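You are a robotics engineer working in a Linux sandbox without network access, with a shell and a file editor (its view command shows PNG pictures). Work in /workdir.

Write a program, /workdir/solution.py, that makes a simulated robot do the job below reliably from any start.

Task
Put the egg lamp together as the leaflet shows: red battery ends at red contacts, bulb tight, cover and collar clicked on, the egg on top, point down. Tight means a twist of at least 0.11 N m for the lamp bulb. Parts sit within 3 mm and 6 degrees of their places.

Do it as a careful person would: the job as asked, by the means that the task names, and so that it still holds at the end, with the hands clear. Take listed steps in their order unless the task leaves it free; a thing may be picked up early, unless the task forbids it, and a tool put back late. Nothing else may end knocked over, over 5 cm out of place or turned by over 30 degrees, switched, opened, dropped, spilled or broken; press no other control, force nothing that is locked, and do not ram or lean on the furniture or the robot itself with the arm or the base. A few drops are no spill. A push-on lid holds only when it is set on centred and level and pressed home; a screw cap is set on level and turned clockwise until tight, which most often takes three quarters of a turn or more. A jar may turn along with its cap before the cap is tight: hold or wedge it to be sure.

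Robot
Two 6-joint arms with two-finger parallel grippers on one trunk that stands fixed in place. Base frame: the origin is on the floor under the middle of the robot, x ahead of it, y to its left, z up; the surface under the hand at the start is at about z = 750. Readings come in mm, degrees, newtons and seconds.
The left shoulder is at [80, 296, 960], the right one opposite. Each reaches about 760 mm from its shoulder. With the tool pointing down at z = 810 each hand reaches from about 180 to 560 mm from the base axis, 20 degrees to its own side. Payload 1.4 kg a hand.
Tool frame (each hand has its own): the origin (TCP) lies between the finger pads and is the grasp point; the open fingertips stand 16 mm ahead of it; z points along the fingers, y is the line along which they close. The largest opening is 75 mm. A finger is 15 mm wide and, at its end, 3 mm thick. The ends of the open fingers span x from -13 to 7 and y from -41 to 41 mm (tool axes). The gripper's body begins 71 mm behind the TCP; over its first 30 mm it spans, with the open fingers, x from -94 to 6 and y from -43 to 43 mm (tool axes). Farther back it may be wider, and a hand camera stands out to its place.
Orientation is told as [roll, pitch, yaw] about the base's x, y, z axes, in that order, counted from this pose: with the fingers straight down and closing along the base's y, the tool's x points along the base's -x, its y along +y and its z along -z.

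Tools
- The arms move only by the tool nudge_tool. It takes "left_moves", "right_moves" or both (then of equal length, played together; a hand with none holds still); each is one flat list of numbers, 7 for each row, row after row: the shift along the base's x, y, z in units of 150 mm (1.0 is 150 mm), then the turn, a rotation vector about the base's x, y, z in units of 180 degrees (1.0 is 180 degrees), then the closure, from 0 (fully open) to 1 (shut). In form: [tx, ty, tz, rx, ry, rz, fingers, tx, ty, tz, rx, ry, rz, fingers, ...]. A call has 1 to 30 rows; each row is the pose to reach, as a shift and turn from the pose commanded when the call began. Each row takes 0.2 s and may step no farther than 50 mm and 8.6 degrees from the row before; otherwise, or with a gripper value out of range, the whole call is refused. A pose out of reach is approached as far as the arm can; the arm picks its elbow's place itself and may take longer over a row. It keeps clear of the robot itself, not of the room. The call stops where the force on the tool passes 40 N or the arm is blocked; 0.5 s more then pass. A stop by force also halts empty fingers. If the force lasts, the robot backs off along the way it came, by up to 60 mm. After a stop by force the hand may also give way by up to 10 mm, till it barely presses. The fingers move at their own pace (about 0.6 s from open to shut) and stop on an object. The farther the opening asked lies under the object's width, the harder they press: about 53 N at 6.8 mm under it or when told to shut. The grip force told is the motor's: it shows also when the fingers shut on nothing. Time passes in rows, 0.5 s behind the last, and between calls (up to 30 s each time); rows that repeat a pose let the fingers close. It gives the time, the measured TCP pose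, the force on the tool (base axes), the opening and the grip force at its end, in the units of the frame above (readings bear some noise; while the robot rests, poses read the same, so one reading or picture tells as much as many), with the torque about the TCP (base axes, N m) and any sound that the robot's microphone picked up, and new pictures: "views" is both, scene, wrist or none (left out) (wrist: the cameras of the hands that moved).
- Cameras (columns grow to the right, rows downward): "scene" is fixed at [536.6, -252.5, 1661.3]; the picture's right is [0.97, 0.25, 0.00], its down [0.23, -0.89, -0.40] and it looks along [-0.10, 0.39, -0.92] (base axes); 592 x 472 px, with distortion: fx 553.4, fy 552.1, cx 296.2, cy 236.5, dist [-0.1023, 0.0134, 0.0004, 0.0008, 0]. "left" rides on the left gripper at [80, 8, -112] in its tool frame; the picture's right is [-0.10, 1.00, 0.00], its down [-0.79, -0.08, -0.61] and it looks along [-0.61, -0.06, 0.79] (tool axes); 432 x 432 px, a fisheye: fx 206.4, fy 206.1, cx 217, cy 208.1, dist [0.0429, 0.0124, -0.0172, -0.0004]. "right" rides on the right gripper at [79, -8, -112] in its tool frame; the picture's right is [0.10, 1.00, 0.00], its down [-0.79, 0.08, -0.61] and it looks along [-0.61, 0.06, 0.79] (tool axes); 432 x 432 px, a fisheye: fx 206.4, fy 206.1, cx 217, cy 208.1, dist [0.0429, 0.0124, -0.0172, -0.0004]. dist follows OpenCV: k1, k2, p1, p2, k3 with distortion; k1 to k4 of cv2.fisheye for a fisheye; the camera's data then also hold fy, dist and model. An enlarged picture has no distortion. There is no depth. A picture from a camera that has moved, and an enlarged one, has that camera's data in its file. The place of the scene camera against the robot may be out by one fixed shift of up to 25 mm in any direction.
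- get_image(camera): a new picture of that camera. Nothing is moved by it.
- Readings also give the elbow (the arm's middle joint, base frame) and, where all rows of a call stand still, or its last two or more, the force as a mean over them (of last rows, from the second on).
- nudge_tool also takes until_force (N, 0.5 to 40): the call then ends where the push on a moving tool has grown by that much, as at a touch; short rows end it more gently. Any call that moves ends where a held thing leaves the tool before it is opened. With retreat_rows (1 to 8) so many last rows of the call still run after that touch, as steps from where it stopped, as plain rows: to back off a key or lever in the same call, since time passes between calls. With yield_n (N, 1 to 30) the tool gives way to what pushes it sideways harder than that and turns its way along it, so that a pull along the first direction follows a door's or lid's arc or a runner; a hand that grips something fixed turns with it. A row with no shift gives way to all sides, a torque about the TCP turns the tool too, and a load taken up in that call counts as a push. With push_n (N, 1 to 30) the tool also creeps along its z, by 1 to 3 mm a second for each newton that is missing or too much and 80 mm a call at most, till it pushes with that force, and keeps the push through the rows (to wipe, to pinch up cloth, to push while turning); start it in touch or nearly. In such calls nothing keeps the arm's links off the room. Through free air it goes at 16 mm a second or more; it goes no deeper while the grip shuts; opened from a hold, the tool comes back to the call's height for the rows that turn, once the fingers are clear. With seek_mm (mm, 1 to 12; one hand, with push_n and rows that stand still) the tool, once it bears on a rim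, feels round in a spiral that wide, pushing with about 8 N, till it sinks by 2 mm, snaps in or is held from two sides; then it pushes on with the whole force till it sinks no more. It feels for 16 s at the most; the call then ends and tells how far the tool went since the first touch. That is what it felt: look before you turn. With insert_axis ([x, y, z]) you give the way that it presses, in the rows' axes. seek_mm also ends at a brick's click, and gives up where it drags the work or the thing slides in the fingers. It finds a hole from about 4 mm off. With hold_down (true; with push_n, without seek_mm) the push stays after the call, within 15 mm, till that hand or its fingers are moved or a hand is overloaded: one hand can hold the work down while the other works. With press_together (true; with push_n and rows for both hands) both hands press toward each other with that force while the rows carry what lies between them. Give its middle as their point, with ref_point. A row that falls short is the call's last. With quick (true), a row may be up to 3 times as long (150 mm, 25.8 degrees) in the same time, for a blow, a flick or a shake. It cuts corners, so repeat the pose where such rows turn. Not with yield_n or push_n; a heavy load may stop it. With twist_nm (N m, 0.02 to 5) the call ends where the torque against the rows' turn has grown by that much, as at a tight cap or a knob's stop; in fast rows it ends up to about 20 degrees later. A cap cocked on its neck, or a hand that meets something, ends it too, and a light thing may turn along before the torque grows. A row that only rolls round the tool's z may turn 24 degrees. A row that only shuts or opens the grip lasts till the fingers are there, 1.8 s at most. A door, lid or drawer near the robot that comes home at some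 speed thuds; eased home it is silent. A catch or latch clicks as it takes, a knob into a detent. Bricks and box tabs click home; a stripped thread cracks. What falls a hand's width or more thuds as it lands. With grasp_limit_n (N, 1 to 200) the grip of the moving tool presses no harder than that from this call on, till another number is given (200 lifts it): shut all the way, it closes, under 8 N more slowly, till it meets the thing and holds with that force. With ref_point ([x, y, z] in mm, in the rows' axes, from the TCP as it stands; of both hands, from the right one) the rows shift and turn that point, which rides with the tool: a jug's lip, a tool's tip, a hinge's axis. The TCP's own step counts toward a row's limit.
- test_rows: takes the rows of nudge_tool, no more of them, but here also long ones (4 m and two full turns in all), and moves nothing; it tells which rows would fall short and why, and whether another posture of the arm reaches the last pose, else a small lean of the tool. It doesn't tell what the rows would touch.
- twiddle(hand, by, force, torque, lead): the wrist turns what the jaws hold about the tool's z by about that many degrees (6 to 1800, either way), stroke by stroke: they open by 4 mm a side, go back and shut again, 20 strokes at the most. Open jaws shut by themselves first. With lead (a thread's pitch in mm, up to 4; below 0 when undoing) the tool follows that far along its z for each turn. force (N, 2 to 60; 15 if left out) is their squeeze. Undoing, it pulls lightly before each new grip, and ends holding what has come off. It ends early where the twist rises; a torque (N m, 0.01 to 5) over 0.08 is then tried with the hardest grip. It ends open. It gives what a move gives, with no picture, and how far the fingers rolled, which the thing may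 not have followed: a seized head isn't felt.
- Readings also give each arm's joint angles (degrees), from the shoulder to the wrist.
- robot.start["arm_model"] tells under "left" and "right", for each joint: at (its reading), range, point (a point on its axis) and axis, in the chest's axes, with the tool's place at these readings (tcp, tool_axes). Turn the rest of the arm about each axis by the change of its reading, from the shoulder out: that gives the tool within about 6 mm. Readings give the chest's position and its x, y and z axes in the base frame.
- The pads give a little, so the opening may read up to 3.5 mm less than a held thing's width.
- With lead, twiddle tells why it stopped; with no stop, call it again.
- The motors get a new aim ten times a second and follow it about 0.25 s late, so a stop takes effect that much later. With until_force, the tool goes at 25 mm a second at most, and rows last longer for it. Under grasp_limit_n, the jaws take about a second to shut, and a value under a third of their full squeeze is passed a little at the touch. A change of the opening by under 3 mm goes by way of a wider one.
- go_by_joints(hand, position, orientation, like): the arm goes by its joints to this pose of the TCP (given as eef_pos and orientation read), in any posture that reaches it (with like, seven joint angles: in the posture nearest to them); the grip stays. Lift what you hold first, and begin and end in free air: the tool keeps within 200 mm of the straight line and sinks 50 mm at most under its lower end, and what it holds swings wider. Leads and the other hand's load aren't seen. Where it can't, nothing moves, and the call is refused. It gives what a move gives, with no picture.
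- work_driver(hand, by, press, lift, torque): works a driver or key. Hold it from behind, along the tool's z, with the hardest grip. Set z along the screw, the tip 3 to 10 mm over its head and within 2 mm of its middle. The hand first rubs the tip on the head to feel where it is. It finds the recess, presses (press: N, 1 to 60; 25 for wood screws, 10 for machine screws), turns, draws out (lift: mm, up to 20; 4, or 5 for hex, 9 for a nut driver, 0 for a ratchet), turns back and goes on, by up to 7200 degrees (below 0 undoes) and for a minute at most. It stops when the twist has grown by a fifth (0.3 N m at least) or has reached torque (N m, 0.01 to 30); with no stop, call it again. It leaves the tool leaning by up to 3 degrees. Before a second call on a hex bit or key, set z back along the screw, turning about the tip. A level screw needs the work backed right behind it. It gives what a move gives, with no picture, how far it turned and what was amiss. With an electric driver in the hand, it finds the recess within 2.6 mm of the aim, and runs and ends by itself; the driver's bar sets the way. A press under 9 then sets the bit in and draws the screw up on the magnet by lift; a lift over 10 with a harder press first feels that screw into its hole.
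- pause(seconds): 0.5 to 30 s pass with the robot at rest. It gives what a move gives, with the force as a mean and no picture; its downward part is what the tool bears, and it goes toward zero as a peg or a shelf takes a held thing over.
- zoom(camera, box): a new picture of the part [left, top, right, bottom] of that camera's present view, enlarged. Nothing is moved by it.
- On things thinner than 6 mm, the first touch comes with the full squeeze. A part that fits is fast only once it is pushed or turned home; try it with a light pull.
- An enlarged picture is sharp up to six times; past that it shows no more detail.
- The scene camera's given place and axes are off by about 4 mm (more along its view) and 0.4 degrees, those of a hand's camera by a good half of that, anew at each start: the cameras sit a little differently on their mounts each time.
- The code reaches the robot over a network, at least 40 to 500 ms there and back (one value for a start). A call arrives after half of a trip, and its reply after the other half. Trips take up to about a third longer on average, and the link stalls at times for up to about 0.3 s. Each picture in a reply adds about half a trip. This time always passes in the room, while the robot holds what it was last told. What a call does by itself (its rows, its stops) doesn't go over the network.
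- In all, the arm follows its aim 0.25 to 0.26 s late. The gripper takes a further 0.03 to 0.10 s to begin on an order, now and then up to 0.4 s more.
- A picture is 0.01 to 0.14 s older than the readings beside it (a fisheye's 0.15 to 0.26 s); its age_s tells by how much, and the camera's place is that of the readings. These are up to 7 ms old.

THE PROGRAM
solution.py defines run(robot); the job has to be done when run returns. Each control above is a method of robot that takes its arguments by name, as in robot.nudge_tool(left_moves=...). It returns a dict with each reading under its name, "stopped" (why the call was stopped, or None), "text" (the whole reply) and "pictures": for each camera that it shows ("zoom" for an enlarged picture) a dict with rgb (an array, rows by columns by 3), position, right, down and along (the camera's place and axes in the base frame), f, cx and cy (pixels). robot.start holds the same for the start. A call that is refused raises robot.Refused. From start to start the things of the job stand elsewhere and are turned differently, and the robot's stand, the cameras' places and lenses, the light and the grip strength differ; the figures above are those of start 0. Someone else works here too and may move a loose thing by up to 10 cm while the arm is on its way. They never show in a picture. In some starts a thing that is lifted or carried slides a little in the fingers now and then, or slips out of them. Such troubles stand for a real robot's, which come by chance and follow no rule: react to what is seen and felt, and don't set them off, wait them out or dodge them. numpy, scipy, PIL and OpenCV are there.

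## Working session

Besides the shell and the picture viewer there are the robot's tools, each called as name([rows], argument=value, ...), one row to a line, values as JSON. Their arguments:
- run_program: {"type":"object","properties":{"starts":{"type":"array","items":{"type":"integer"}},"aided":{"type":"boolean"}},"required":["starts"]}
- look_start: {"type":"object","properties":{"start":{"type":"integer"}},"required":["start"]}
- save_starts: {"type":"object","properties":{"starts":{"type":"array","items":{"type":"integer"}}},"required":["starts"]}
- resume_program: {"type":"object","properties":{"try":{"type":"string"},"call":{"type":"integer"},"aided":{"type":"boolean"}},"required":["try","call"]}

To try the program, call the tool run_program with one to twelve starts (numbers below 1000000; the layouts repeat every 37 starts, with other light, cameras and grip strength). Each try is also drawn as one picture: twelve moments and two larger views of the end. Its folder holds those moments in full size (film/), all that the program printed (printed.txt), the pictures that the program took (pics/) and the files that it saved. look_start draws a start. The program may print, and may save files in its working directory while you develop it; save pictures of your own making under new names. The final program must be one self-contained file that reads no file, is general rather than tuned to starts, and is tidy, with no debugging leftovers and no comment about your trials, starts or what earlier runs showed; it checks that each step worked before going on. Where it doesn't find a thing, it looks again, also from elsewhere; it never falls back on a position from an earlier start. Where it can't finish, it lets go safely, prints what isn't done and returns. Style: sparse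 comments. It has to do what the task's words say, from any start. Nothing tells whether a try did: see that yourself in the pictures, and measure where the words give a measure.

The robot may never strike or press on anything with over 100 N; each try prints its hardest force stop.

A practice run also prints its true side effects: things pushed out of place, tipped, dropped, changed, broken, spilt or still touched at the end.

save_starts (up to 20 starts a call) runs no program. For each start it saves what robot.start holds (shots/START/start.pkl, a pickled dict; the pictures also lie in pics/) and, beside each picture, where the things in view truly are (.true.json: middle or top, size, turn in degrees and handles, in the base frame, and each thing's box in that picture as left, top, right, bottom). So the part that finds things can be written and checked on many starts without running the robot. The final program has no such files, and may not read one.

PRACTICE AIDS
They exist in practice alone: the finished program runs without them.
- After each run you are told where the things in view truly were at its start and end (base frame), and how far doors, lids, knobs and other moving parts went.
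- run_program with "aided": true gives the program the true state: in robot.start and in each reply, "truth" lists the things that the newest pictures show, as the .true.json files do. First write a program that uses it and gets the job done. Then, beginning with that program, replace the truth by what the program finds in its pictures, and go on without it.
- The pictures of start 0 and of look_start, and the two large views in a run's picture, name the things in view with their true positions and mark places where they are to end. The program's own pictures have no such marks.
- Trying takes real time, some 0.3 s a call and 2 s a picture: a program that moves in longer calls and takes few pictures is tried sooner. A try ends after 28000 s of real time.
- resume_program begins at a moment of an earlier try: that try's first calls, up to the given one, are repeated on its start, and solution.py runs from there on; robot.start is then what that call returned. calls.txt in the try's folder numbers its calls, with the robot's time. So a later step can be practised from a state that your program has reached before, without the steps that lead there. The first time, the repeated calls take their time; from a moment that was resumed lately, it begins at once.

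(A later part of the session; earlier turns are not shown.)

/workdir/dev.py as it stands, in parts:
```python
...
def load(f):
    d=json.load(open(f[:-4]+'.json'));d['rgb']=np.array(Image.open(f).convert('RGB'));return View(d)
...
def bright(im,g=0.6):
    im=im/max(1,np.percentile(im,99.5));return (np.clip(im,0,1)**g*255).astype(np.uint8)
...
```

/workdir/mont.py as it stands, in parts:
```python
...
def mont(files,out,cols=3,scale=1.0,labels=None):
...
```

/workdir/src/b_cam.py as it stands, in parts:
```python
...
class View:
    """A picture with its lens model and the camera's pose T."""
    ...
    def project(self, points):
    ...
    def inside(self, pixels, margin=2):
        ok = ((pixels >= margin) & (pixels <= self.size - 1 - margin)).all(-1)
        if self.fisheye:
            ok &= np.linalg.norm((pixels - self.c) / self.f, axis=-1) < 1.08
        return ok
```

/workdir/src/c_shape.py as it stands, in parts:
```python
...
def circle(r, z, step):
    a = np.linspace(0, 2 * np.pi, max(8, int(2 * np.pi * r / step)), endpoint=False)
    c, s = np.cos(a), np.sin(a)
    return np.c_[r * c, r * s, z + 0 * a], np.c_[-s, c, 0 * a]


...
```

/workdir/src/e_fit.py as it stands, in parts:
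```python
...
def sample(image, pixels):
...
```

```bash
cd /workdir; cat exp/common.py dev.py g2.py g3.py g4.py g8.py
```

```text
import pickle, time
np.set_printoptions(precision=2,suppress=True,linewidth=200)
class Rec:
    def __init__(s,robot):
        s.robot=robot;s.log=[];s.Refused=robot.Refused;s.start=robot.start;s.last=robot.start
        s.add('start',{},robot.start)
    def add(s,name,kw,r):
        d={k:v for k,v in r.items() if k!='pictures'}
        d['pictures']={c:{k:v for k,v in p.items() if k!='rgb'} for c,p in r.get('pictures',{}).items()}
        s.log.append((name,kw,d))
        if 'left_eef_pos' in r: s.last=r
    def save(s): pickle.dump(s.log,open('log.pkl','wb'))
    def __getattr__(s,name):
        def f(**kw):
            r=getattr(s.robot,name)(**kw);s.add(name,kw,r);return r
        return f
def read(r,h):
    return pose(r[h+'_eef_pos'],Rotation.from_euler('xyz',r[h+'_orientation'],degrees=True).as_matrix()@FINGERS_DOWN)
def joints(r,h):
    return np.delete(np.array(r[h+'_joint angles'],float),2)
def rel(rb,h,dp,dr=(0,0,0),grip=0,step=35,rstep=7,hold=0,**kw):
    dp=np.array(dp,float);dr=np.array(dr,float)
    n=max(1,int(math.ceil(max(norm(dp)/step,norm(dr)/rstep))))
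    rows=[]
    for i in list(range(1,n+1))+[n]*hold: rows+=list(dp*i/n/150)+list(dr*i/n/180)+[grip]
    return rb.nudge_tool(**{h+'_moves':[float(x) for x in rows]},**kw)
def go(rb,h,T,**kw):
    A=read(rb.last,h)
    return rel(rb,h,T[:3,3]-A[:3,3],rotvec(T[:3,:3]@A[:3,:3].T),**kw)
def tool(p,yaw=0,tilt=0,roll=0):
    return pose(p,rz(yaw)@ry(-tilt)@rx(roll)@FINGERS_DOWN)
def show(r,h,tag=''):
    print(tag,r['clock'],r[h+'_eef_pos'],r[h+'_orientation'],'F',r[h+'_wrist_force'],'T',r[h+'_wrist_torque'],'w',r[h+'_width'],r[h+'_gripper_force'],r['stopped'])
def jgo(rb,h,T,grip=0,hold=3,**kw):
    A=read(rb.last,h);q0=inverse(h,A);q1=inverse(h,T)
    if q0 is None: q0=joints(rb.last,h)
    for n in range(1,80):
        Ts=[A]+[forward(h,q0+(q1-q0)*i/n) for i in range(1,n+1)]
        if all(norm(b[:3,3]-a[:3,3])<45 and norm(rotvec(b[:3,:3]@a[:3,:3].T))<8 for a,b in zip(Ts,Ts[1:])):break
    Ts=Ts[1:]+[T]*hold
    while Ts:
        part,Ts=Ts[:30],Ts[30:]
        rows=[]
        for B in part: rows+=list((B[:3,3]-A[:3,3])/150)+list(rotvec(B[:3,:3]@A[:3,:3].T)/180)+[grip]
        r=rb.nudge_tool(**{h+'_moves':[float(x) for x in rows]},**({} if Ts else kw));A=part[-1]
    return r
def wview(rb,h):
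    v=View(rb.start['pictures'][h]);v.T=read(rb.last,h)@inv(read(rb.start,h))@v.T;return v
def zoomat(rb,h,p,half):
    v=wview(rb,h) if h!='scene' else View(rb.start['pictures'][h])
    u=np.clip(v.project(p),half,v.size-half)
    return rb.zoom(camera=h,box=[int(u[0]-half),int(u[1]-half),int(u[0]+half),int(u[1]+half)])
def truth(r,name):
    return [t for t in r['truth'] if t['name'].endswith(name)]
def azim(h,p): 
    d=np.array(p[:2])-shoulder(h)[:2];return math.degrees(math.atan2(d[1],d[0]))
def reach(h,p,dyaw=0,t0=0,room=4):
    for t in range(t0,70,3):
        T=pose(p,rz(azim(h,p))@ry(-t)@rz(dyaw)@FINGERS_DOWN)
        if joint_room(inverse(h,T))>room: return T
import builtins
_lf=open('out.txt','w')
def print(*a): builtins.print(*a,file=_lf,flush=True)
import glob,json,pickle,os,sys,time
from PIL import Image
for f in sorted(glob.glob('/workdir/src/*.py')): exec(compile(open(f).read(),f,'exec'))
from mont import mont
np.set_printoptions(precision=2,suppress=True,linewidth=200)
def load(f):
    d=json.load(open(f[:-4]+'.json'));d['rgb']=np.array(Image.open(f).convert('RGB'));return View(d)
def truths(s):
    seen={}
    for c in('scene','left','right'):
        for t in json.load(open(f'/workdir/shots/{s}/pics/000_{c}.true.json'))['things']: seen[(t['name'],tuple(t['centre']))]=t
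    return list(seen.values())
def tr(s,name): return [t for t in truths(s) if t['name'].endswith(name)]
def bright(im,g=0.6):
    im=im/max(1,np.percentile(im,99.5));return (np.clip(im,0,1)**g*255).astype(np.uint8)
def grid(im,k=2,step=20,box=None):
    x0,y0=(0,0) if box is None else box[:2]
    if box is not None: im=im[box[1]:box[3],box[0]:box[2]]
    im=cv2.resize(bright(im),None,fx=k,fy=k,interpolation=cv2.INTER_CUBIC)
    for x in range(-(x0%step),im.shape[1]//k,step):
        cv2.putText(im,str(x+x0),(x*k,26),0,0.35,(0,255,255))
        for y in range(-(y0%step),im.shape[0]//k,step): cv2.circle(im,(x*k+k//2,y*k+k//2),1,(0,255,255),-1)
    for y in range(-(y0%step),im.shape[0]//k,step): cv2.putText(im,str(y+y0),(0,y*k),0,0.35,(0,255,255))
    return im
def draw(v,items,k=2,crop=None):
    im=cv2.resize(bright(v.rgb),None,fx=k,fy=k,interpolation=cv2.INTER_CUBIC);U=[]
    for it in items:
        sh,T=it[:2]
        P,t=outline(v,sh,T,(list(it[2]) if len(it)>2 else [])+v.screens)
        if not len(P):continue
        u,n=normals(v,T,P,t);o,w=edge_offsets(v,u,n,1.0);U.append(u)
        for p,ww in zip(u,w): cv2.circle(im,tuple(int(x) for x in((p+.5)*k-.5)*8),10,(0,255,0) if ww>.4 else(255,0,255),-1,cv2.LINE_AA,3)
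    if crop and U:
        U=np.concatenate(U);c=(U.min(0)+U.max(0))/2*k;r=(U.max(0)-U.min(0)).max()/2*k*1.15
        im=cv2.resize(cv2.getRectSubPix(im,(int(2*r),int(2*r)),tuple(c)),(crop,crop),interpolation=cv2.INTER_AREA)
    return im

def rough(v,sh,T,reach=35,yaws=(0,),prior=None,top=6,tilts=((0,0),)):
    mm=norm(T[:3,3]-v.T[:3,3])/v.f[0];S=lattice(reach,max(0.8,2.5*mm))
    Ts=[pose(T[:3,3]+unit(T[:3,3]-v.T[:3,3])*dz,rot([a,b,0])@rz(y)@T[:3,:3]) for y in yaws for dz in(-16,-8,0,8,16) for a,b in tilts]
    sc=sweep(v,sh,Ts,S,2.5);o=np.argsort(-sc.max(1))[:top]
    return max((refine([v],sh,shifted(Ts[i],S[sc[i].argmax()]),spread(10,5) if prior is None else prior,sigmas=(12,8,5,3,2,1.4,1)) for i in o),key=lambda f:f.score)
import inspect
from scipy.spatial import cKDTree
def defaults(make): return {k:v.default for k,v in inspect.signature(make).parameters.items()}
def tune(make,par,obs,fixed=(),sigmas=(4,3,2,2,1.4,1.4,1),prior=None,sd=2.0):
    free=[k for k in par if k not in fixed];par=dict(par);p0=dict(par);prior=spread(10,3) if prior is None else prior
    for sg in sigmas:
        sh=make(**par);alt=[make(**{**par,k:par[k]+.2}) for k in free];K=len(free);N=K+6*len(obs)
        H=np.zeros((N,N));g=np.zeros(N);H[:K,:K]=np.eye(K)/sd**2;g[:K]=[(p0[k]-par[k])/sd**2 for k in free];sc=[]
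        for i,(v,T) in enumerate(obs):
            P,t=outline(v,sh,T,v.screens);u,n=normals(v,T,P,t);o,w=edge_offsets(v,u,n,sg);W=apply(T,P);sc.append(w.mean())
            J=np.stack([((v.project(W+.1*e)-u)*n).sum(-1)*10 for e in np.eye(3)],-1);J=np.c_[J,np.cross(W-T[:3,3],J)*math.pi/180]
            D=[]
            for a in alt:
                P2,t2=a.edges(apply(inv(T),v.T[:3,3]));u2,n2=normals(v,T,P2,t2)
                d,j=cKDTree(np.c_[P2,n2*6]).query(np.c_[P,n*6])
                x=((u2[j]-u)*unit(n+n2[j])).sum(-1)/.2;x[(d>3)|(abs(x)>2.2*np.linalg.norm(J[:,:3],axis=1))]=0;D.append(x)
            J=np.c_[np.array(D).T,J];ix=np.r_[:K,K+6*i:K+6*i+6]
            H[np.ix_(ix,ix)]+=J.T@(J*w[:,None])/4;g[ix]+=J.T@(w*o)/4;H[K+6*i:K+6*i+6,K+6*i:K+6*i+6]+=prior
        x=np.linalg.solve(H,g)
        for k,d in zip(free,x):par[k]+=d
        for i,o in enumerate(obs):o[1]=refine([o[0]],make(**par),stepped(o[1],x[K+6*i:K+6*i+6]),prior,sigmas=(sg,)).T
    print(np.array(sc),', '.join(f'{k}={v:.2f}' for k,v in par.items()),flush=True)
    return par
def runlog(d):
    "list of (name,kw,reply,{cam:View}) with pictures attached"
    L=pickle.load(open(d+'/log.pkl','rb'));out=[]
    files={c:sorted(glob.glob(f'{d}/pics/*_{c}.png'),key=lambda f:int(f.split('/')[-1].split('_')[0])) for c in('left','right','scene','zoom')};k={c:0 for c in files}
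    for n,kw,r in L:
        V={}
        for c in r['pictures']:
            V[c]=files[c][k[c]];k[c]+=1
        out.append((n,kw,r,V))
    return out
def read(r,h): return pose(r[h+'_eef_pos'],Rotation.from_euler('xyz',r[h+'_orientation'],degrees=True).as_matrix()@FINGERS_DOWN)
from dev import *
def make(h=24,bev=2.5,bx=42,br=25,bt=22.5,bc=38,bh=44,hr=9.3,cx=-42,cy=22,cg=27.6,ct=1.8,cw=7,ch=49,px=17,py=14,pw=3,pt=1.5,ph=39,fh=2,mx=8,my=3,mw=2.5,hr2=7.5,hd=3,pl=1.3,ply=0,z0=0):
    S=[Block((-85,-57.5,z0),(85,57.5,h),bev),Turned([(hr2,h),(br,h),(br,bc),(bt,bh),(hr,bh),(hr2,bh-hd)],[(bt,bh),(hr,bh)],(bx,0,0))];L=[]
    for s in(1,-1):
        y=s*cy
        for e in(1,-1):
            S.append(Block((cx+e*cg,y-cw,h),(cx+e*(cg+ct),y+cw,ch),drawn=e!=s))
            S.append(Block((cx+e*px-pt,y-py,h),(cx+e*px+pt,y+py,h+fh)))
            for k in(1,-1): S.append(Block((cx+e*px-pt,y+k*py,h),(cx+e*px+pt,y+k*(py+pw),ph)))
            L.append([(cx+s*mx-5,y+my+e*mw,h),(cx+s*mx+5,y+my+e*mw,h)]);L.append([(cx+s*mx+e*5.3,y+my-2,h),(cx+s*mx+e*5.3,y+my+2,h)])
            for k in(1,-1):
                L.append([(cx-s*mx+k*2,y+ply+e*pl,h),(cx-s*mx+k*5.5,y+ply+e*pl,h)]);L.append([(cx-s*mx+e*pl,y+k*2,h),(cx-s*mx+e*pl,y+k*5.5,h)])
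    return Shape(S,L,3.0)
if __name__=='__main__':
  obs=[]
  for s in(0,3,13,14):
    b=tr(s,'base')[0];T=pose(b['centre'][:2]+[750],rz(b['yaw']))
    fs=sorted(glob.glob(f'runs/005_start{s}/pics/*zoom.png'))
    for f in[fs[7],fs[-2],fs[-1]]+(['runs/001_start0/pics/008_zoom.png'] if s==0 else[]):
        v=load(f);t=time.time();F=rough(v,make(),T,yaws=(-5,0,5),tilts=((0,0),(5,0),(-5,0),(0,5),(0,-5)));print(f,round(F.score,2),F.count,difference(F.T,T))
        if F.score>.45:obs.append([v,F.T])
  par=tune(make,defaults(make),obs,('hr2','hd','z0'))
  mont([draw(v,[(make(**par),T)],3,600) for v,T in obs[:6]],'tmp/a.png',3)
from dev import *
def collar(r1=17.5,r2=12,z2=4,z3=1): return Shape([Turned([(28,-11),(28,11),(r1,11),(r2,z2),(r2,z3),(24.3,z3),(24.3,-11)],[(28,11),(r1,11),(r2,z2)])])
def lens(r1=17.5,zg=4,rb=23.5): return Shape([Turned([(rb,-11),(23.5,-8),(23.5,11),(r1,11),(r1,zg),(0,zg),(0,-11)],[(23.5,11),(r1,11),(r1,zg)])])
def chimney(r1=25.5,r2=20,z2=29): return Shape([Turned([(27,-39),(27,39),(r1,39),(24.3,35),(24.3,z2),(r2,z2),(r2,z2-3),(24.5,z2-3),(24.5,-39)],[(27,39),(r2,z2)])])
def battery(zr=8,zt=24): return Shape([Turned([(0,-25),(13,-25),(13,zt),(0,zt)],[(13,-25),(13,zr),(13,zt)])])
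def bulb(rs=7,z0=-9,r0=8,z1=-2,z2=17,r3=9): return Shape([Turned([(0,-26.5),(rs,-26.5),(rs,z0),(0,z0)]),Turned([(0,z0),(r0,z0),(15,z1),(15,z2),(r3,26.5),(0,26.5)])])
def egg(a=.1,b=0,r=22.4):
    t=np.linspace(0,np.pi,41);c=np.cos(t);return Shape([Turned(np.c_[r*np.sin(t)*(1+a/20*c+b/20*c*c),31*c])])
def cover(zt=10,hx=6,hy=20,bev=1,hb=2.): return Shape([Block((-33.5,-43.5,-26),(33.5,43.5,zt),bev),Block((-hx,-hy,zt-2),(hx,hy,26),hb)])
ims=[]
for i,(n,make) in enumerate([('cover',cover),('chimney',chimney),('lens',lens),('collar',collar),('battery',battery),('bulb',bulb),('duck egg',egg)]):
    if len(sys.argv)>1 and n not in sys.argv: continue
    obs=[];par=defaults(make)
    if n=='duck egg':par['a']=2
    for s in(0,3,13,14):
        b=tr(s,n)[-1];T=pose(b['centre'],rz(b['yaw'])@(ry(79) if n=='battery' else np.eye(3)))
        if b['tilt']>50: T=pose(b['centre'],ry(76))
        v=load(sorted(glob.glob(f'runs/005_start{s}/pics/*zoom.png'))[i])
        F=rough(v,make(**par),T,yaws=range(0,360,20) if b['tilt']>50 else(-5,0,5) if n in('cover','battery') else(0,),tilts=((0,0),(7,0),(-7,0),(0,7),(0,-7)),reach=20);print(n,s,round(F.score,2),F.count,difference(F.T,T))
        obs.append([v,F.T])
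    par=tune(make,par,obs,('z3','bev'),sigmas=(12,12,8,8,5,4,3,2,2,1.4,1.4,1))
    ims+=[draw(v,[(make(**par),T)],2,330) for v,T in obs]
mont(ims,'tmp/a.png',6)
from dev import *
def board(ry0=147,bx=5,by=-110,br=11,bi=7,bh=22,ex=80,ey=-100,er=21,ei=18,eh=22):
    return Shape([Block((-125,-155,0),(125,155,8),.6),Block((-125,ry0,8),(125,155,30),.6),Turned([(bi,8),(br,8),(br,bh),(bi,bh)],[(br,bh),(bi,bh)],(bx,by,0)),Turned([(14,8),(er,8),(er,eh),(ei,eh),(14,eh-4)],[(er,eh),(ei,eh)],(ex,ey,0))],step=4)
if __name__=='__main__':
  obs=[];meta=[]
  for s in(0,3,14):
    b=tr(s,'board')[0];T=pose(b['centre'][:2]+[750],rz(b['yaw']));L=runlog(f'runs/007_start{s}')
    for h in('left','right'):
        for n,kw,r,V in [l for l in L if h in l[3]][:12]:
            v=load(V[h]);c=v.T[:3,3];sh=board()
            Ts=[pose(c,rot([a,b_,y]))@pose(-c)@T for a in(-4,0,4) for b_ in(-4,0,4) for y in(-6,-3,0,3,6)]
            Ts=[shifted(t,[0,0,dz]) for t in Ts for dz in(-10,0,10)]
            S=lattice(27,3);sc=sweep(v,sh,Ts,S,2.5);o=np.argsort(-sc.max(1))[:4]
            F=max((refine([v],sh,shifted(Ts[i],S[sc[i].argmax()]),spread(10,5),sigmas=(6,4,3,2,1.4,1)) for i in o),key=lambda f:f.score)
            obs.append([v,F.T]);meta.append((s,h,r))
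  par=tune(board,defaults(board),obs,sigmas=(3,2,1.4,1))
  out=[]
  for (v,T),(s,h,r) in zip(obs,meta):
      F=refine([v],board(**par),T,spread(10,5),sigmas=(1.4,1));out.append((s,h,r,v.T,F.T,F.information,F.score))
  pickle.dump(out,open('tmp/boardfits.pkl','wb'))
  mont([draw(v,[(board(**par),T)],2,500) for v,T in obs[1::9]],'tmp/a.png',4)
from dev import *
def fing(t0=2.6,t1=7.4,z1=-11.4,t2=22.7,i1=0,x2=-17,w=37.5):
    L=[]
    for s in(1,-1): L+=[[(6,s*(w+t0),15),(6,s*(w+t1),z1)],[(6,s*(w+t1),z1),(6,s*(w+t2),-47)],[(6,s*(w+.2),16),(6,s*(w+2.3),16)]]+[[(6,s*(w+.2),16),(6,s*(w+2.3),16)]]*2+[[(5,s*w,16),(-7,s*(w+i1),16)],[(-7,s*(w+i1),16),(x2,s*w,0)]]
    return Shape([],L,2.0)
obs=[]
for s in(0,3,14):
    L=runlog(f'runs/007_start{s}');Z=[(i,l) for i,l in enumerate(L) if 'zoom' in l[3]]
    for h,zs in(('left',Z[:4]),('right',Z[4:8])):
        i,l=zs[0];r=L[i-1][2];v=load(l[3]['zoom']);v.T=inv(read(r,h))@v.T
        F=rough(v,fing(),pose(),reach=8,prior=spread(4,.25));obs.append([v,F.T])
par=tune(fing,defaults(fing),obs,('w',),prior=spread(4,.05))
k=0
for s in(0,3,14):
    L=runlog(f'runs/007_start{s}');Z=[(i,l) for i,l in enumerate(L) if 'zoom' in l[3]]
    for h,zs in(('left',Z[:4]),('right',Z[4:8])):
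        o=[]
        for i,l in zs[:2]:
          for f in(l[3]['zoom'],L[i-1][3][h]):
            r=L[i-1][2];v=load(f);v.T=inv(read(r,h))@v.T
            F=refine([v],fing(**{**par,'w':r[h+'_width']/2}),obs[k][1],spread(4,.25),pose());o+=[round(F.score,2),F.T[:3,3].round(1)]
        print(s,h,*o);k+=1
ims=[draw(v,[(fing(**par),T)],2,450) for v,T in obs[:2]]
def bulb(rs=6.8,z0=-9,r0=7,z1=4,z2=16,r3=9,z3=25,r1=14.5):
    return Shape([Turned([(0,-26.5),(rs-1,-26.5),(rs,-25),(rs,z0),(0,z0)]),Turned([(0,z0),(r0,z0),(r1,z1),(15,z2),(r3,z3),(0,26.5)])],step=1.5)
obs=[]
for s in(0,3,14):
    b=tr(s,'bulb')[0]
    for f in(sorted(glob.glob(f'runs/007_start{s}/pics/*zoom.png'))[-1],sorted(glob.glob(f'runs/005_start{s}/pics/*zoom.png'))[5]):
        v=load(f);F=rough(v,bulb(),pose(b['centre']),tilts=((0,0),(7,0),(-7,0),(0,7),(0,-7)),reach=40);obs.append([v,F.T])
par=tune(bulb,defaults(bulb),obs,sigmas=(12,12,8,8,5,4,3,2,2,1.4,1.4,1))
mont(ims+[draw(v,[(bulb(**par),T)],2,450) for v,T in obs],'tmp/a.png',4)
```

View /workdir/start0/pics/000_scene.png

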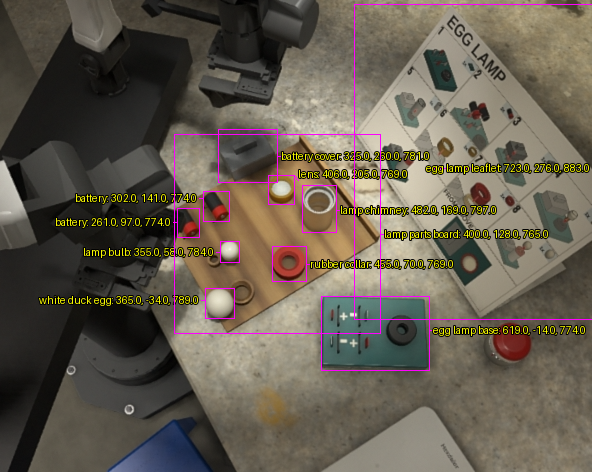

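```bash
cd /workdir; ls pics tmp start0 start0/pics runs/007_start0 runs/005_start0/pics | head -150; cat exp/e4.py; cat g5.py; cat shots/0/pics/000_scene.true.json | head -c 5000
```

```text
pics:

runs/005_start0/pics:
000_left.json
000_left.png
000_right.json
000_right.png
000_scene.json
000_scene.png
003_left.json
003_left.png
005_zoom.json
005_zoom.png
007_left.json
007_left.png
008_zoom.json
008_zoom.png
011_left.json
011_left.png
012_zoom.json
012_zoom.png
014_left.json
014_left.png
015_zoom.json
015_zoom.png
018_left.json
018_left.png
019_zoom.json
019_zoom.png
023_right.json
023_right.png
024_zoom.json
024_zoom.png
026_right.json
026_right.png
027_zoom.json
027_zoom.png
030_right.json
030_right.png
031_zoom.json
031_zoom.png
032_zoom.json
032_zoom.png
033_zoom.json
033_zoom.png
034_right.json
034_right.png
035_zoom.json
035_zoom.png
037_right.json
037_right.png
039_zoom.json
039_zoom.png

runs/007_start0:
calls.txt
film
film.png
log.pkl
out.txt
pics
printed.txt
solution.py

start0:
pics

start0/pics:
000_left.json
000_left.png
000_right.json
000_right.png
000_scene.json
000_scene.png

tmp:
a.png
b.png
boardfits.pkl
c.png
d.png
fz.pkl
def aim(h,target,dist,dyaw,tilt,roll=0):
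    for t in range(tilt,60,3):
        R=rz(azim(h,target))@ry(-t)@rx(roll)@rz(dyaw)@FINGERS_DOWN
        d=R@unit([-.2,0,1])
        T=pose(target-d*dist-R@[80,0,-112],R)
        T[2,3]=max(T[2,3],875)
        if joint_room(inverse(h,T))>4:return T
def run(robot):
    rb=Rec(robot);st=robot.start
    P={n:np.array(truth(st,n)[-1]['centre']) for n in('base','bulb','board')}
    jgo(rb,'right',tool([280,-380,980],-20),hold=0)
    for h in('left','right'):
        c=P['board']+([0,0,0] if h=='left' else[30,-60,0])
        for d,y,t,ro in[(330,0,0,0),(260,0,0,0),(260,50,0,0),(280,100,0,0),(260,0,0,0),(260,-50,0,0),(280,-100,0,0),(300,0,20,0),(280,0,5,20),(280,0,5,-20),(260,0,0,0)]:
            r=jgo(rb,h,aim(h,c,d,y,t,ro),hold=7,views='wrist');show(r,h)
        if h=='left':
            jgo(rb,'left',tool([330,400,900],10),hold=3)
        else:
            for d,y,t,ro in[(260,0,0,0),(260,80,0,0),(260,-80,0,0),(260,0,35,0)]:
                r=jgo(rb,h,aim(h,P['base'],d,y,t,ro),hold=7,views='wrist');show(r,h)
            jgo(rb,h,tool([470,-130,900],20),hold=3)
        for g in(0,.4,.65,1):
            r=rel(rb,h,[0,0,0],grip=g,hold=5,views='wrist');show(r,h)
            rb.zoom(camera=h,box=[150,135,290,275])
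    jgo(rb,'right',tool([350,-60,900],0),hold=3)
    jgo(rb,'left',tool([350,90,930],-90,45),hold=7,views='wrist')
    zoomat(rb,'left',[350,-60,950],75)
    jgo(rb,'left',tool([250,430,980],30),hold=0)
    a=azim('right',P['bulb'])
    jgo(rb,'right',tool(P['bulb']+[0,0,75]-rz(a)[:,0]*70,a,40),hold=7)
    zoomat(rb,'right',P['bulb'],45)
    jgo(rb,'right',tool([280,-380,980],-20),hold=0,views='scene')
    rb.save()
from dev import *
D=pickle.load(open(sys.argv[1],'rb'))
def grav(h,q):
    P,A,T=chain(h,q);m=[(P[1]+P[2])/2,(P[2]+P[3])/2,P[4],(P[4]+T[:3,3])/2-T[:3,0]*22];w=[1.2,1,.8,.7]
    return np.array([sum(np.cross(m[k]-P[j],[0,0,-9.8e-3*w[k]])@A[j] for k in range(min(j-1,3),4)) for j in range(1,5)])
for name,sd in dict(off=dict(),wshift=dict(ws=20),tshift=dict(ts=20),both=dict(ws=20,ts=20),wsg=dict(ws=20,g=.5),tsg=dict(ts=20,g=.5),all=dict(ws=20,ts=20,g=.5,wr=2)).items():
  print(name)
  for s in(0,3,14):
    b=tr(s,'board')[0];B0=pose(b['centre'][:2]+[750],rz(b['yaw']))
    for h in('left','right'):
        O=[d for d in D if d[0]==s and d[1]==h]
        M=inv(read(O[0][2],h))@O[0][3]
        Q=[inverse(h,read(d[2],h)) for d in O];G=[grav(h,q) for q in Q]
        Ws=[np.linalg.cholesky(np.linalg.inv(np.linalg.inv(d[5])*4+np.diag([.3]*3+[.1]*3)**2)).T for d in O]
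        def res(x,raw=False):
            B=stepped(B0,[x[12],x[13],0,0,0,x[14]]);R=[]
            for d,q,g,W in zip(O,Q,G,Ws):
                C=pose(shoulder(h)+x[15:18],rot([x[22],x[23],0]))@pose(-shoulder(h))@forward(h,q+x[:6]+np.r_[0,g*x[18:22],0])@stepped(M,x[6:12])
                e=difference(d[3]@inv(C)@B,d[4])
                R.append(e if raw else W@e)
            if raw:return np.array(R)
            return np.r_[np.concatenate(R),x/S]
        S=np.r_[[4]*6,[sd.get('ts',1.5)]*3,[.3]*3,.4,.4,.3,[sd.get('ws',.01)]*3,[sd.get('g',.001)]*4,[sd.get('wr',.001)]*2]
        o=optimize.least_squares(res,np.zeros(24),x_scale=S);x=o.x
        print(' ',s,h,round(o.cost),x[:6].round(1),'m',x[6:9].round(1),*(['w',x[15:18].round(1)] if 'ws' in sd else[]),*(['g',x[18:22]] if 'g' in sd else[]),'rms',np.sqrt((res(x,True)**2).mean(0)))
{"time_s": 0.0, "things": [{"name": "egg lamp base", "centre": [619.0, -14.0, 774.0], "size": [170.0, 115.0, 49.0], "yaw": 12.0, "tilt": 0, "foot_top_z": [750.0, 799.0], "box": [321, 296, 429, 370]}, {"name": "battery", "centre": [261.0, 97.0, 774.0], "size": [50.0, 26.0, 26.0], "yaw": -43.0, "tilt": 11, "foot_top_z": [758.0, 789.0], "box": [177, 208, 199, 237]}, {"name": "battery", "centre": [302.0, 141.0, 774.0], "size": [50.0, 26.0, 26.0], "yaw": -43.0, "tilt": 11, "foot_top_z": [758.0, 789.0], "box": [203, 191, 229, 221]}, {"name": "lamp chimney", "centre": [482.0, 169.0, 797.0], "size": [54.0, 54.0, 78.0], "yaw": 32.0, "tilt": 0, "foot_top_z": [758.0, 836.0], "box": [302, 185, 336, 232]}, {"name": "lens", "centre": [406.0, 205.0, 769.0], "size": [47.0, 47.0, 22.0], "yaw": -117.0, "tilt": 0, "foot_top_z": [758.0, 780.0], "box": [268, 175, 294, 204]}, {"name": "white duck egg", "centre": [365.0, -34.0, 789.0], "size": [45.0, 45.0, 62.0], "yaw":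 70.0, "tilt": 0, "foot_top_z": [758.0, 820.0], "box": [205, 288, 234, 318]}, {"name": "battery cover", "centre": [325.0, 260.0, 781.0], "size": [67.0, 87.0, 52.0], "yaw": -49.0, "tilt": 8, "foot_top_z": [750.0, 812.0], "box": [218, 129, 277, 182]}, {"name": "lamp bulb", "centre": [355.0, 58.0, 784.0], "size": [30.0, 30.0, 53.0], "yaw": 56.0, "tilt": 0, "foot_top_z": [758.0, 811.0], "box": [220, 241, 239, 262]}, {"name": "rubber collar", "centre": [455.0, 70.0, 769.0], "size": [56.0, 56.0, 22.0], "yaw": -43.0, "tilt": 0, "foot_top_z": [758.0, 780.0], "box": [272, 246, 306, 281]}, {"name": "lamp parts board", "centre": [400.0, 128.0, 765.0], "size": [250.0, 310.0, 30.0], "yaw": -43.0, "tilt": 0, "foot_top_z": [750.0, 780.0], "box": [174, 134, 380, 333]}, {"name": "egg lamp leaflet", "centre": [723.0, 276.0, 883.0], "size": [420.0, 193.0, 265.0], "yaw": -48.0, "tilt": 0, "foot_top_z": [750.0, 1015.0], "box": [354, 4, 601, 319]}]}
```

```bash
cd /workdir; python3 mont.py tmp/a.png 4 1 runs/005_start0/pics/0{03_left,05_zoom,08_zoom,12_zoom,15_zoom,19_zoom,24_zoom,27_zoom,30_right,31_zoom,34_right,39_zoom}.png; cat mont.py; cat tab.py
```

```text
import sys
from PIL import Image, ImageDraw
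def mont(files,out,cols=3,scale=1.0,labels=None):
    ims=[Image.open(f).convert('RGB') if isinstance(f,str) else Image.fromarray(f) for f in files]
    ims=[i.resize((int(i.width*scale),int(i.height*scale)),Image.LANCZOS) for i in ims]
    w=max(i.width for i in ims);h=max(i.height for i in ims)
    rows=(len(ims)+cols-1)//cols
    M=Image.new('RGB',(w*cols,h*rows))
    d=ImageDraw.Draw(M)
    for k,i in enumerate(ims):
        M.paste(i,(k%cols*w,k//cols*h))
        t=labels[k] if labels else (files[k][-34:] if isinstance(files[k],str) else str(k))
        d.text((k%cols*w+3,k//cols*h+3),t,fill=(255,255,0))
    M.save(out)
if __name__=='__main__':
    mont(sys.argv[4:],sys.argv[1],int(sys.argv[2]),float(sys.argv[3]))
import json,pickle,glob,numpy as np,collections,sys
D=collections.defaultdict(list)
for s in range(37):
    try: st=pickle.load(open(f'shots/{s}/start.pkl','rb'))
    except: continue
    seen={}
    for c in('scene','left','right'):
        for t in json.load(open(f'shots/{s}/pics/000_{c}.true.json'))['things']:
            seen[(t['name'],tuple(t['centre']))]=t
    for t in seen.values(): D[t['name']].append((s,t))
    p=st['pictures']['scene']
    print(s,p['position'],p['along'],p['f'],p['rgb'].shape,st['left_eef_pos'],st['right_eef_pos'],st['chest position'],st['pictures']['left']['f'],st['pictures']['left']['rgb'].shape,st['pictures']['left'].get('model'))
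for n,l in D.items():
    print(n)
    print('; '.join(f"{s}:{[int(x) for x in t['centre']]} {'' if t['size']==l[0][1]['size'] else t['size']} y{int(t['yaw'])} t{t['tilt']}" for s,t in l))
```

View /workdir/tmp/a.png

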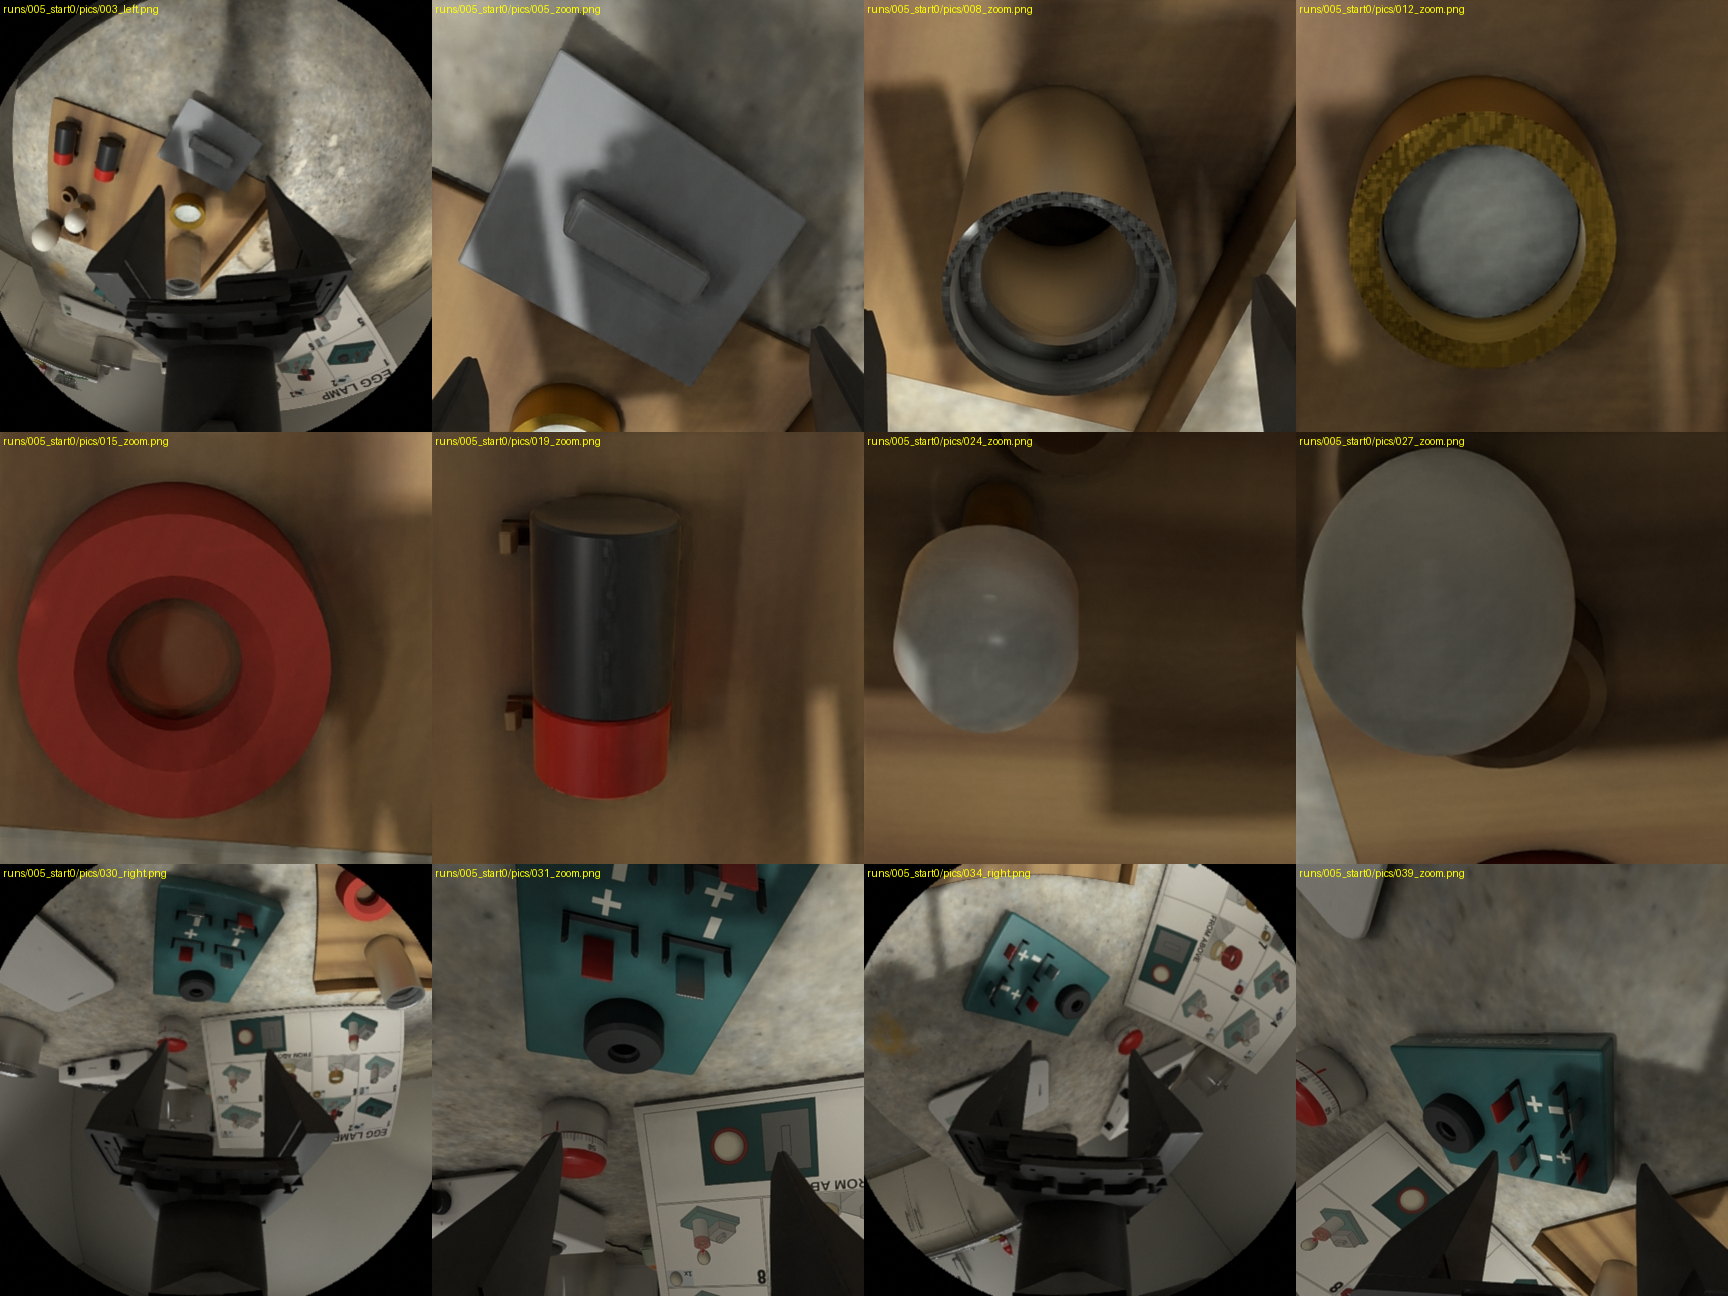

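```bash
cd /workdir; cat > k1.py <<'E'
from dev import *
ims=[]
for s in range(20):
    st=pickle.load(open(f'shots/{s}/start.pkl','rb'));v=View(st['pictures']['scene'])
    k=2.2;xs=np.arange(130,930,k);ys=np.arange(420,-420,-k);X,Y=np.meshgrid(xs,ys)
    u=v.project(np.dstack([X,Y,750+0*X]));im=bright(sample(v.rgb,u)*v.inside(u)[...,None],.7).copy()
    px=lambda p:(int((p[0]-130)/k),int((420-p[1])/k))
    for r in(480,570,670): cv2.circle(im,px((60,-300)),int(r/k),(255,255,0),1)
    for r in(570,): cv2.circle(im,px((60,300)),int(r/k),(0,255,255),1)
    cv2.line(im,px((0,212)),px((700,-488)),(255,0,255),1)
    ims.append(im)
mont(ims,'tmp/a.png',5)
E
OMP_NUM_THREADS=1 python3 k1.py
```

```text
(no output)
```

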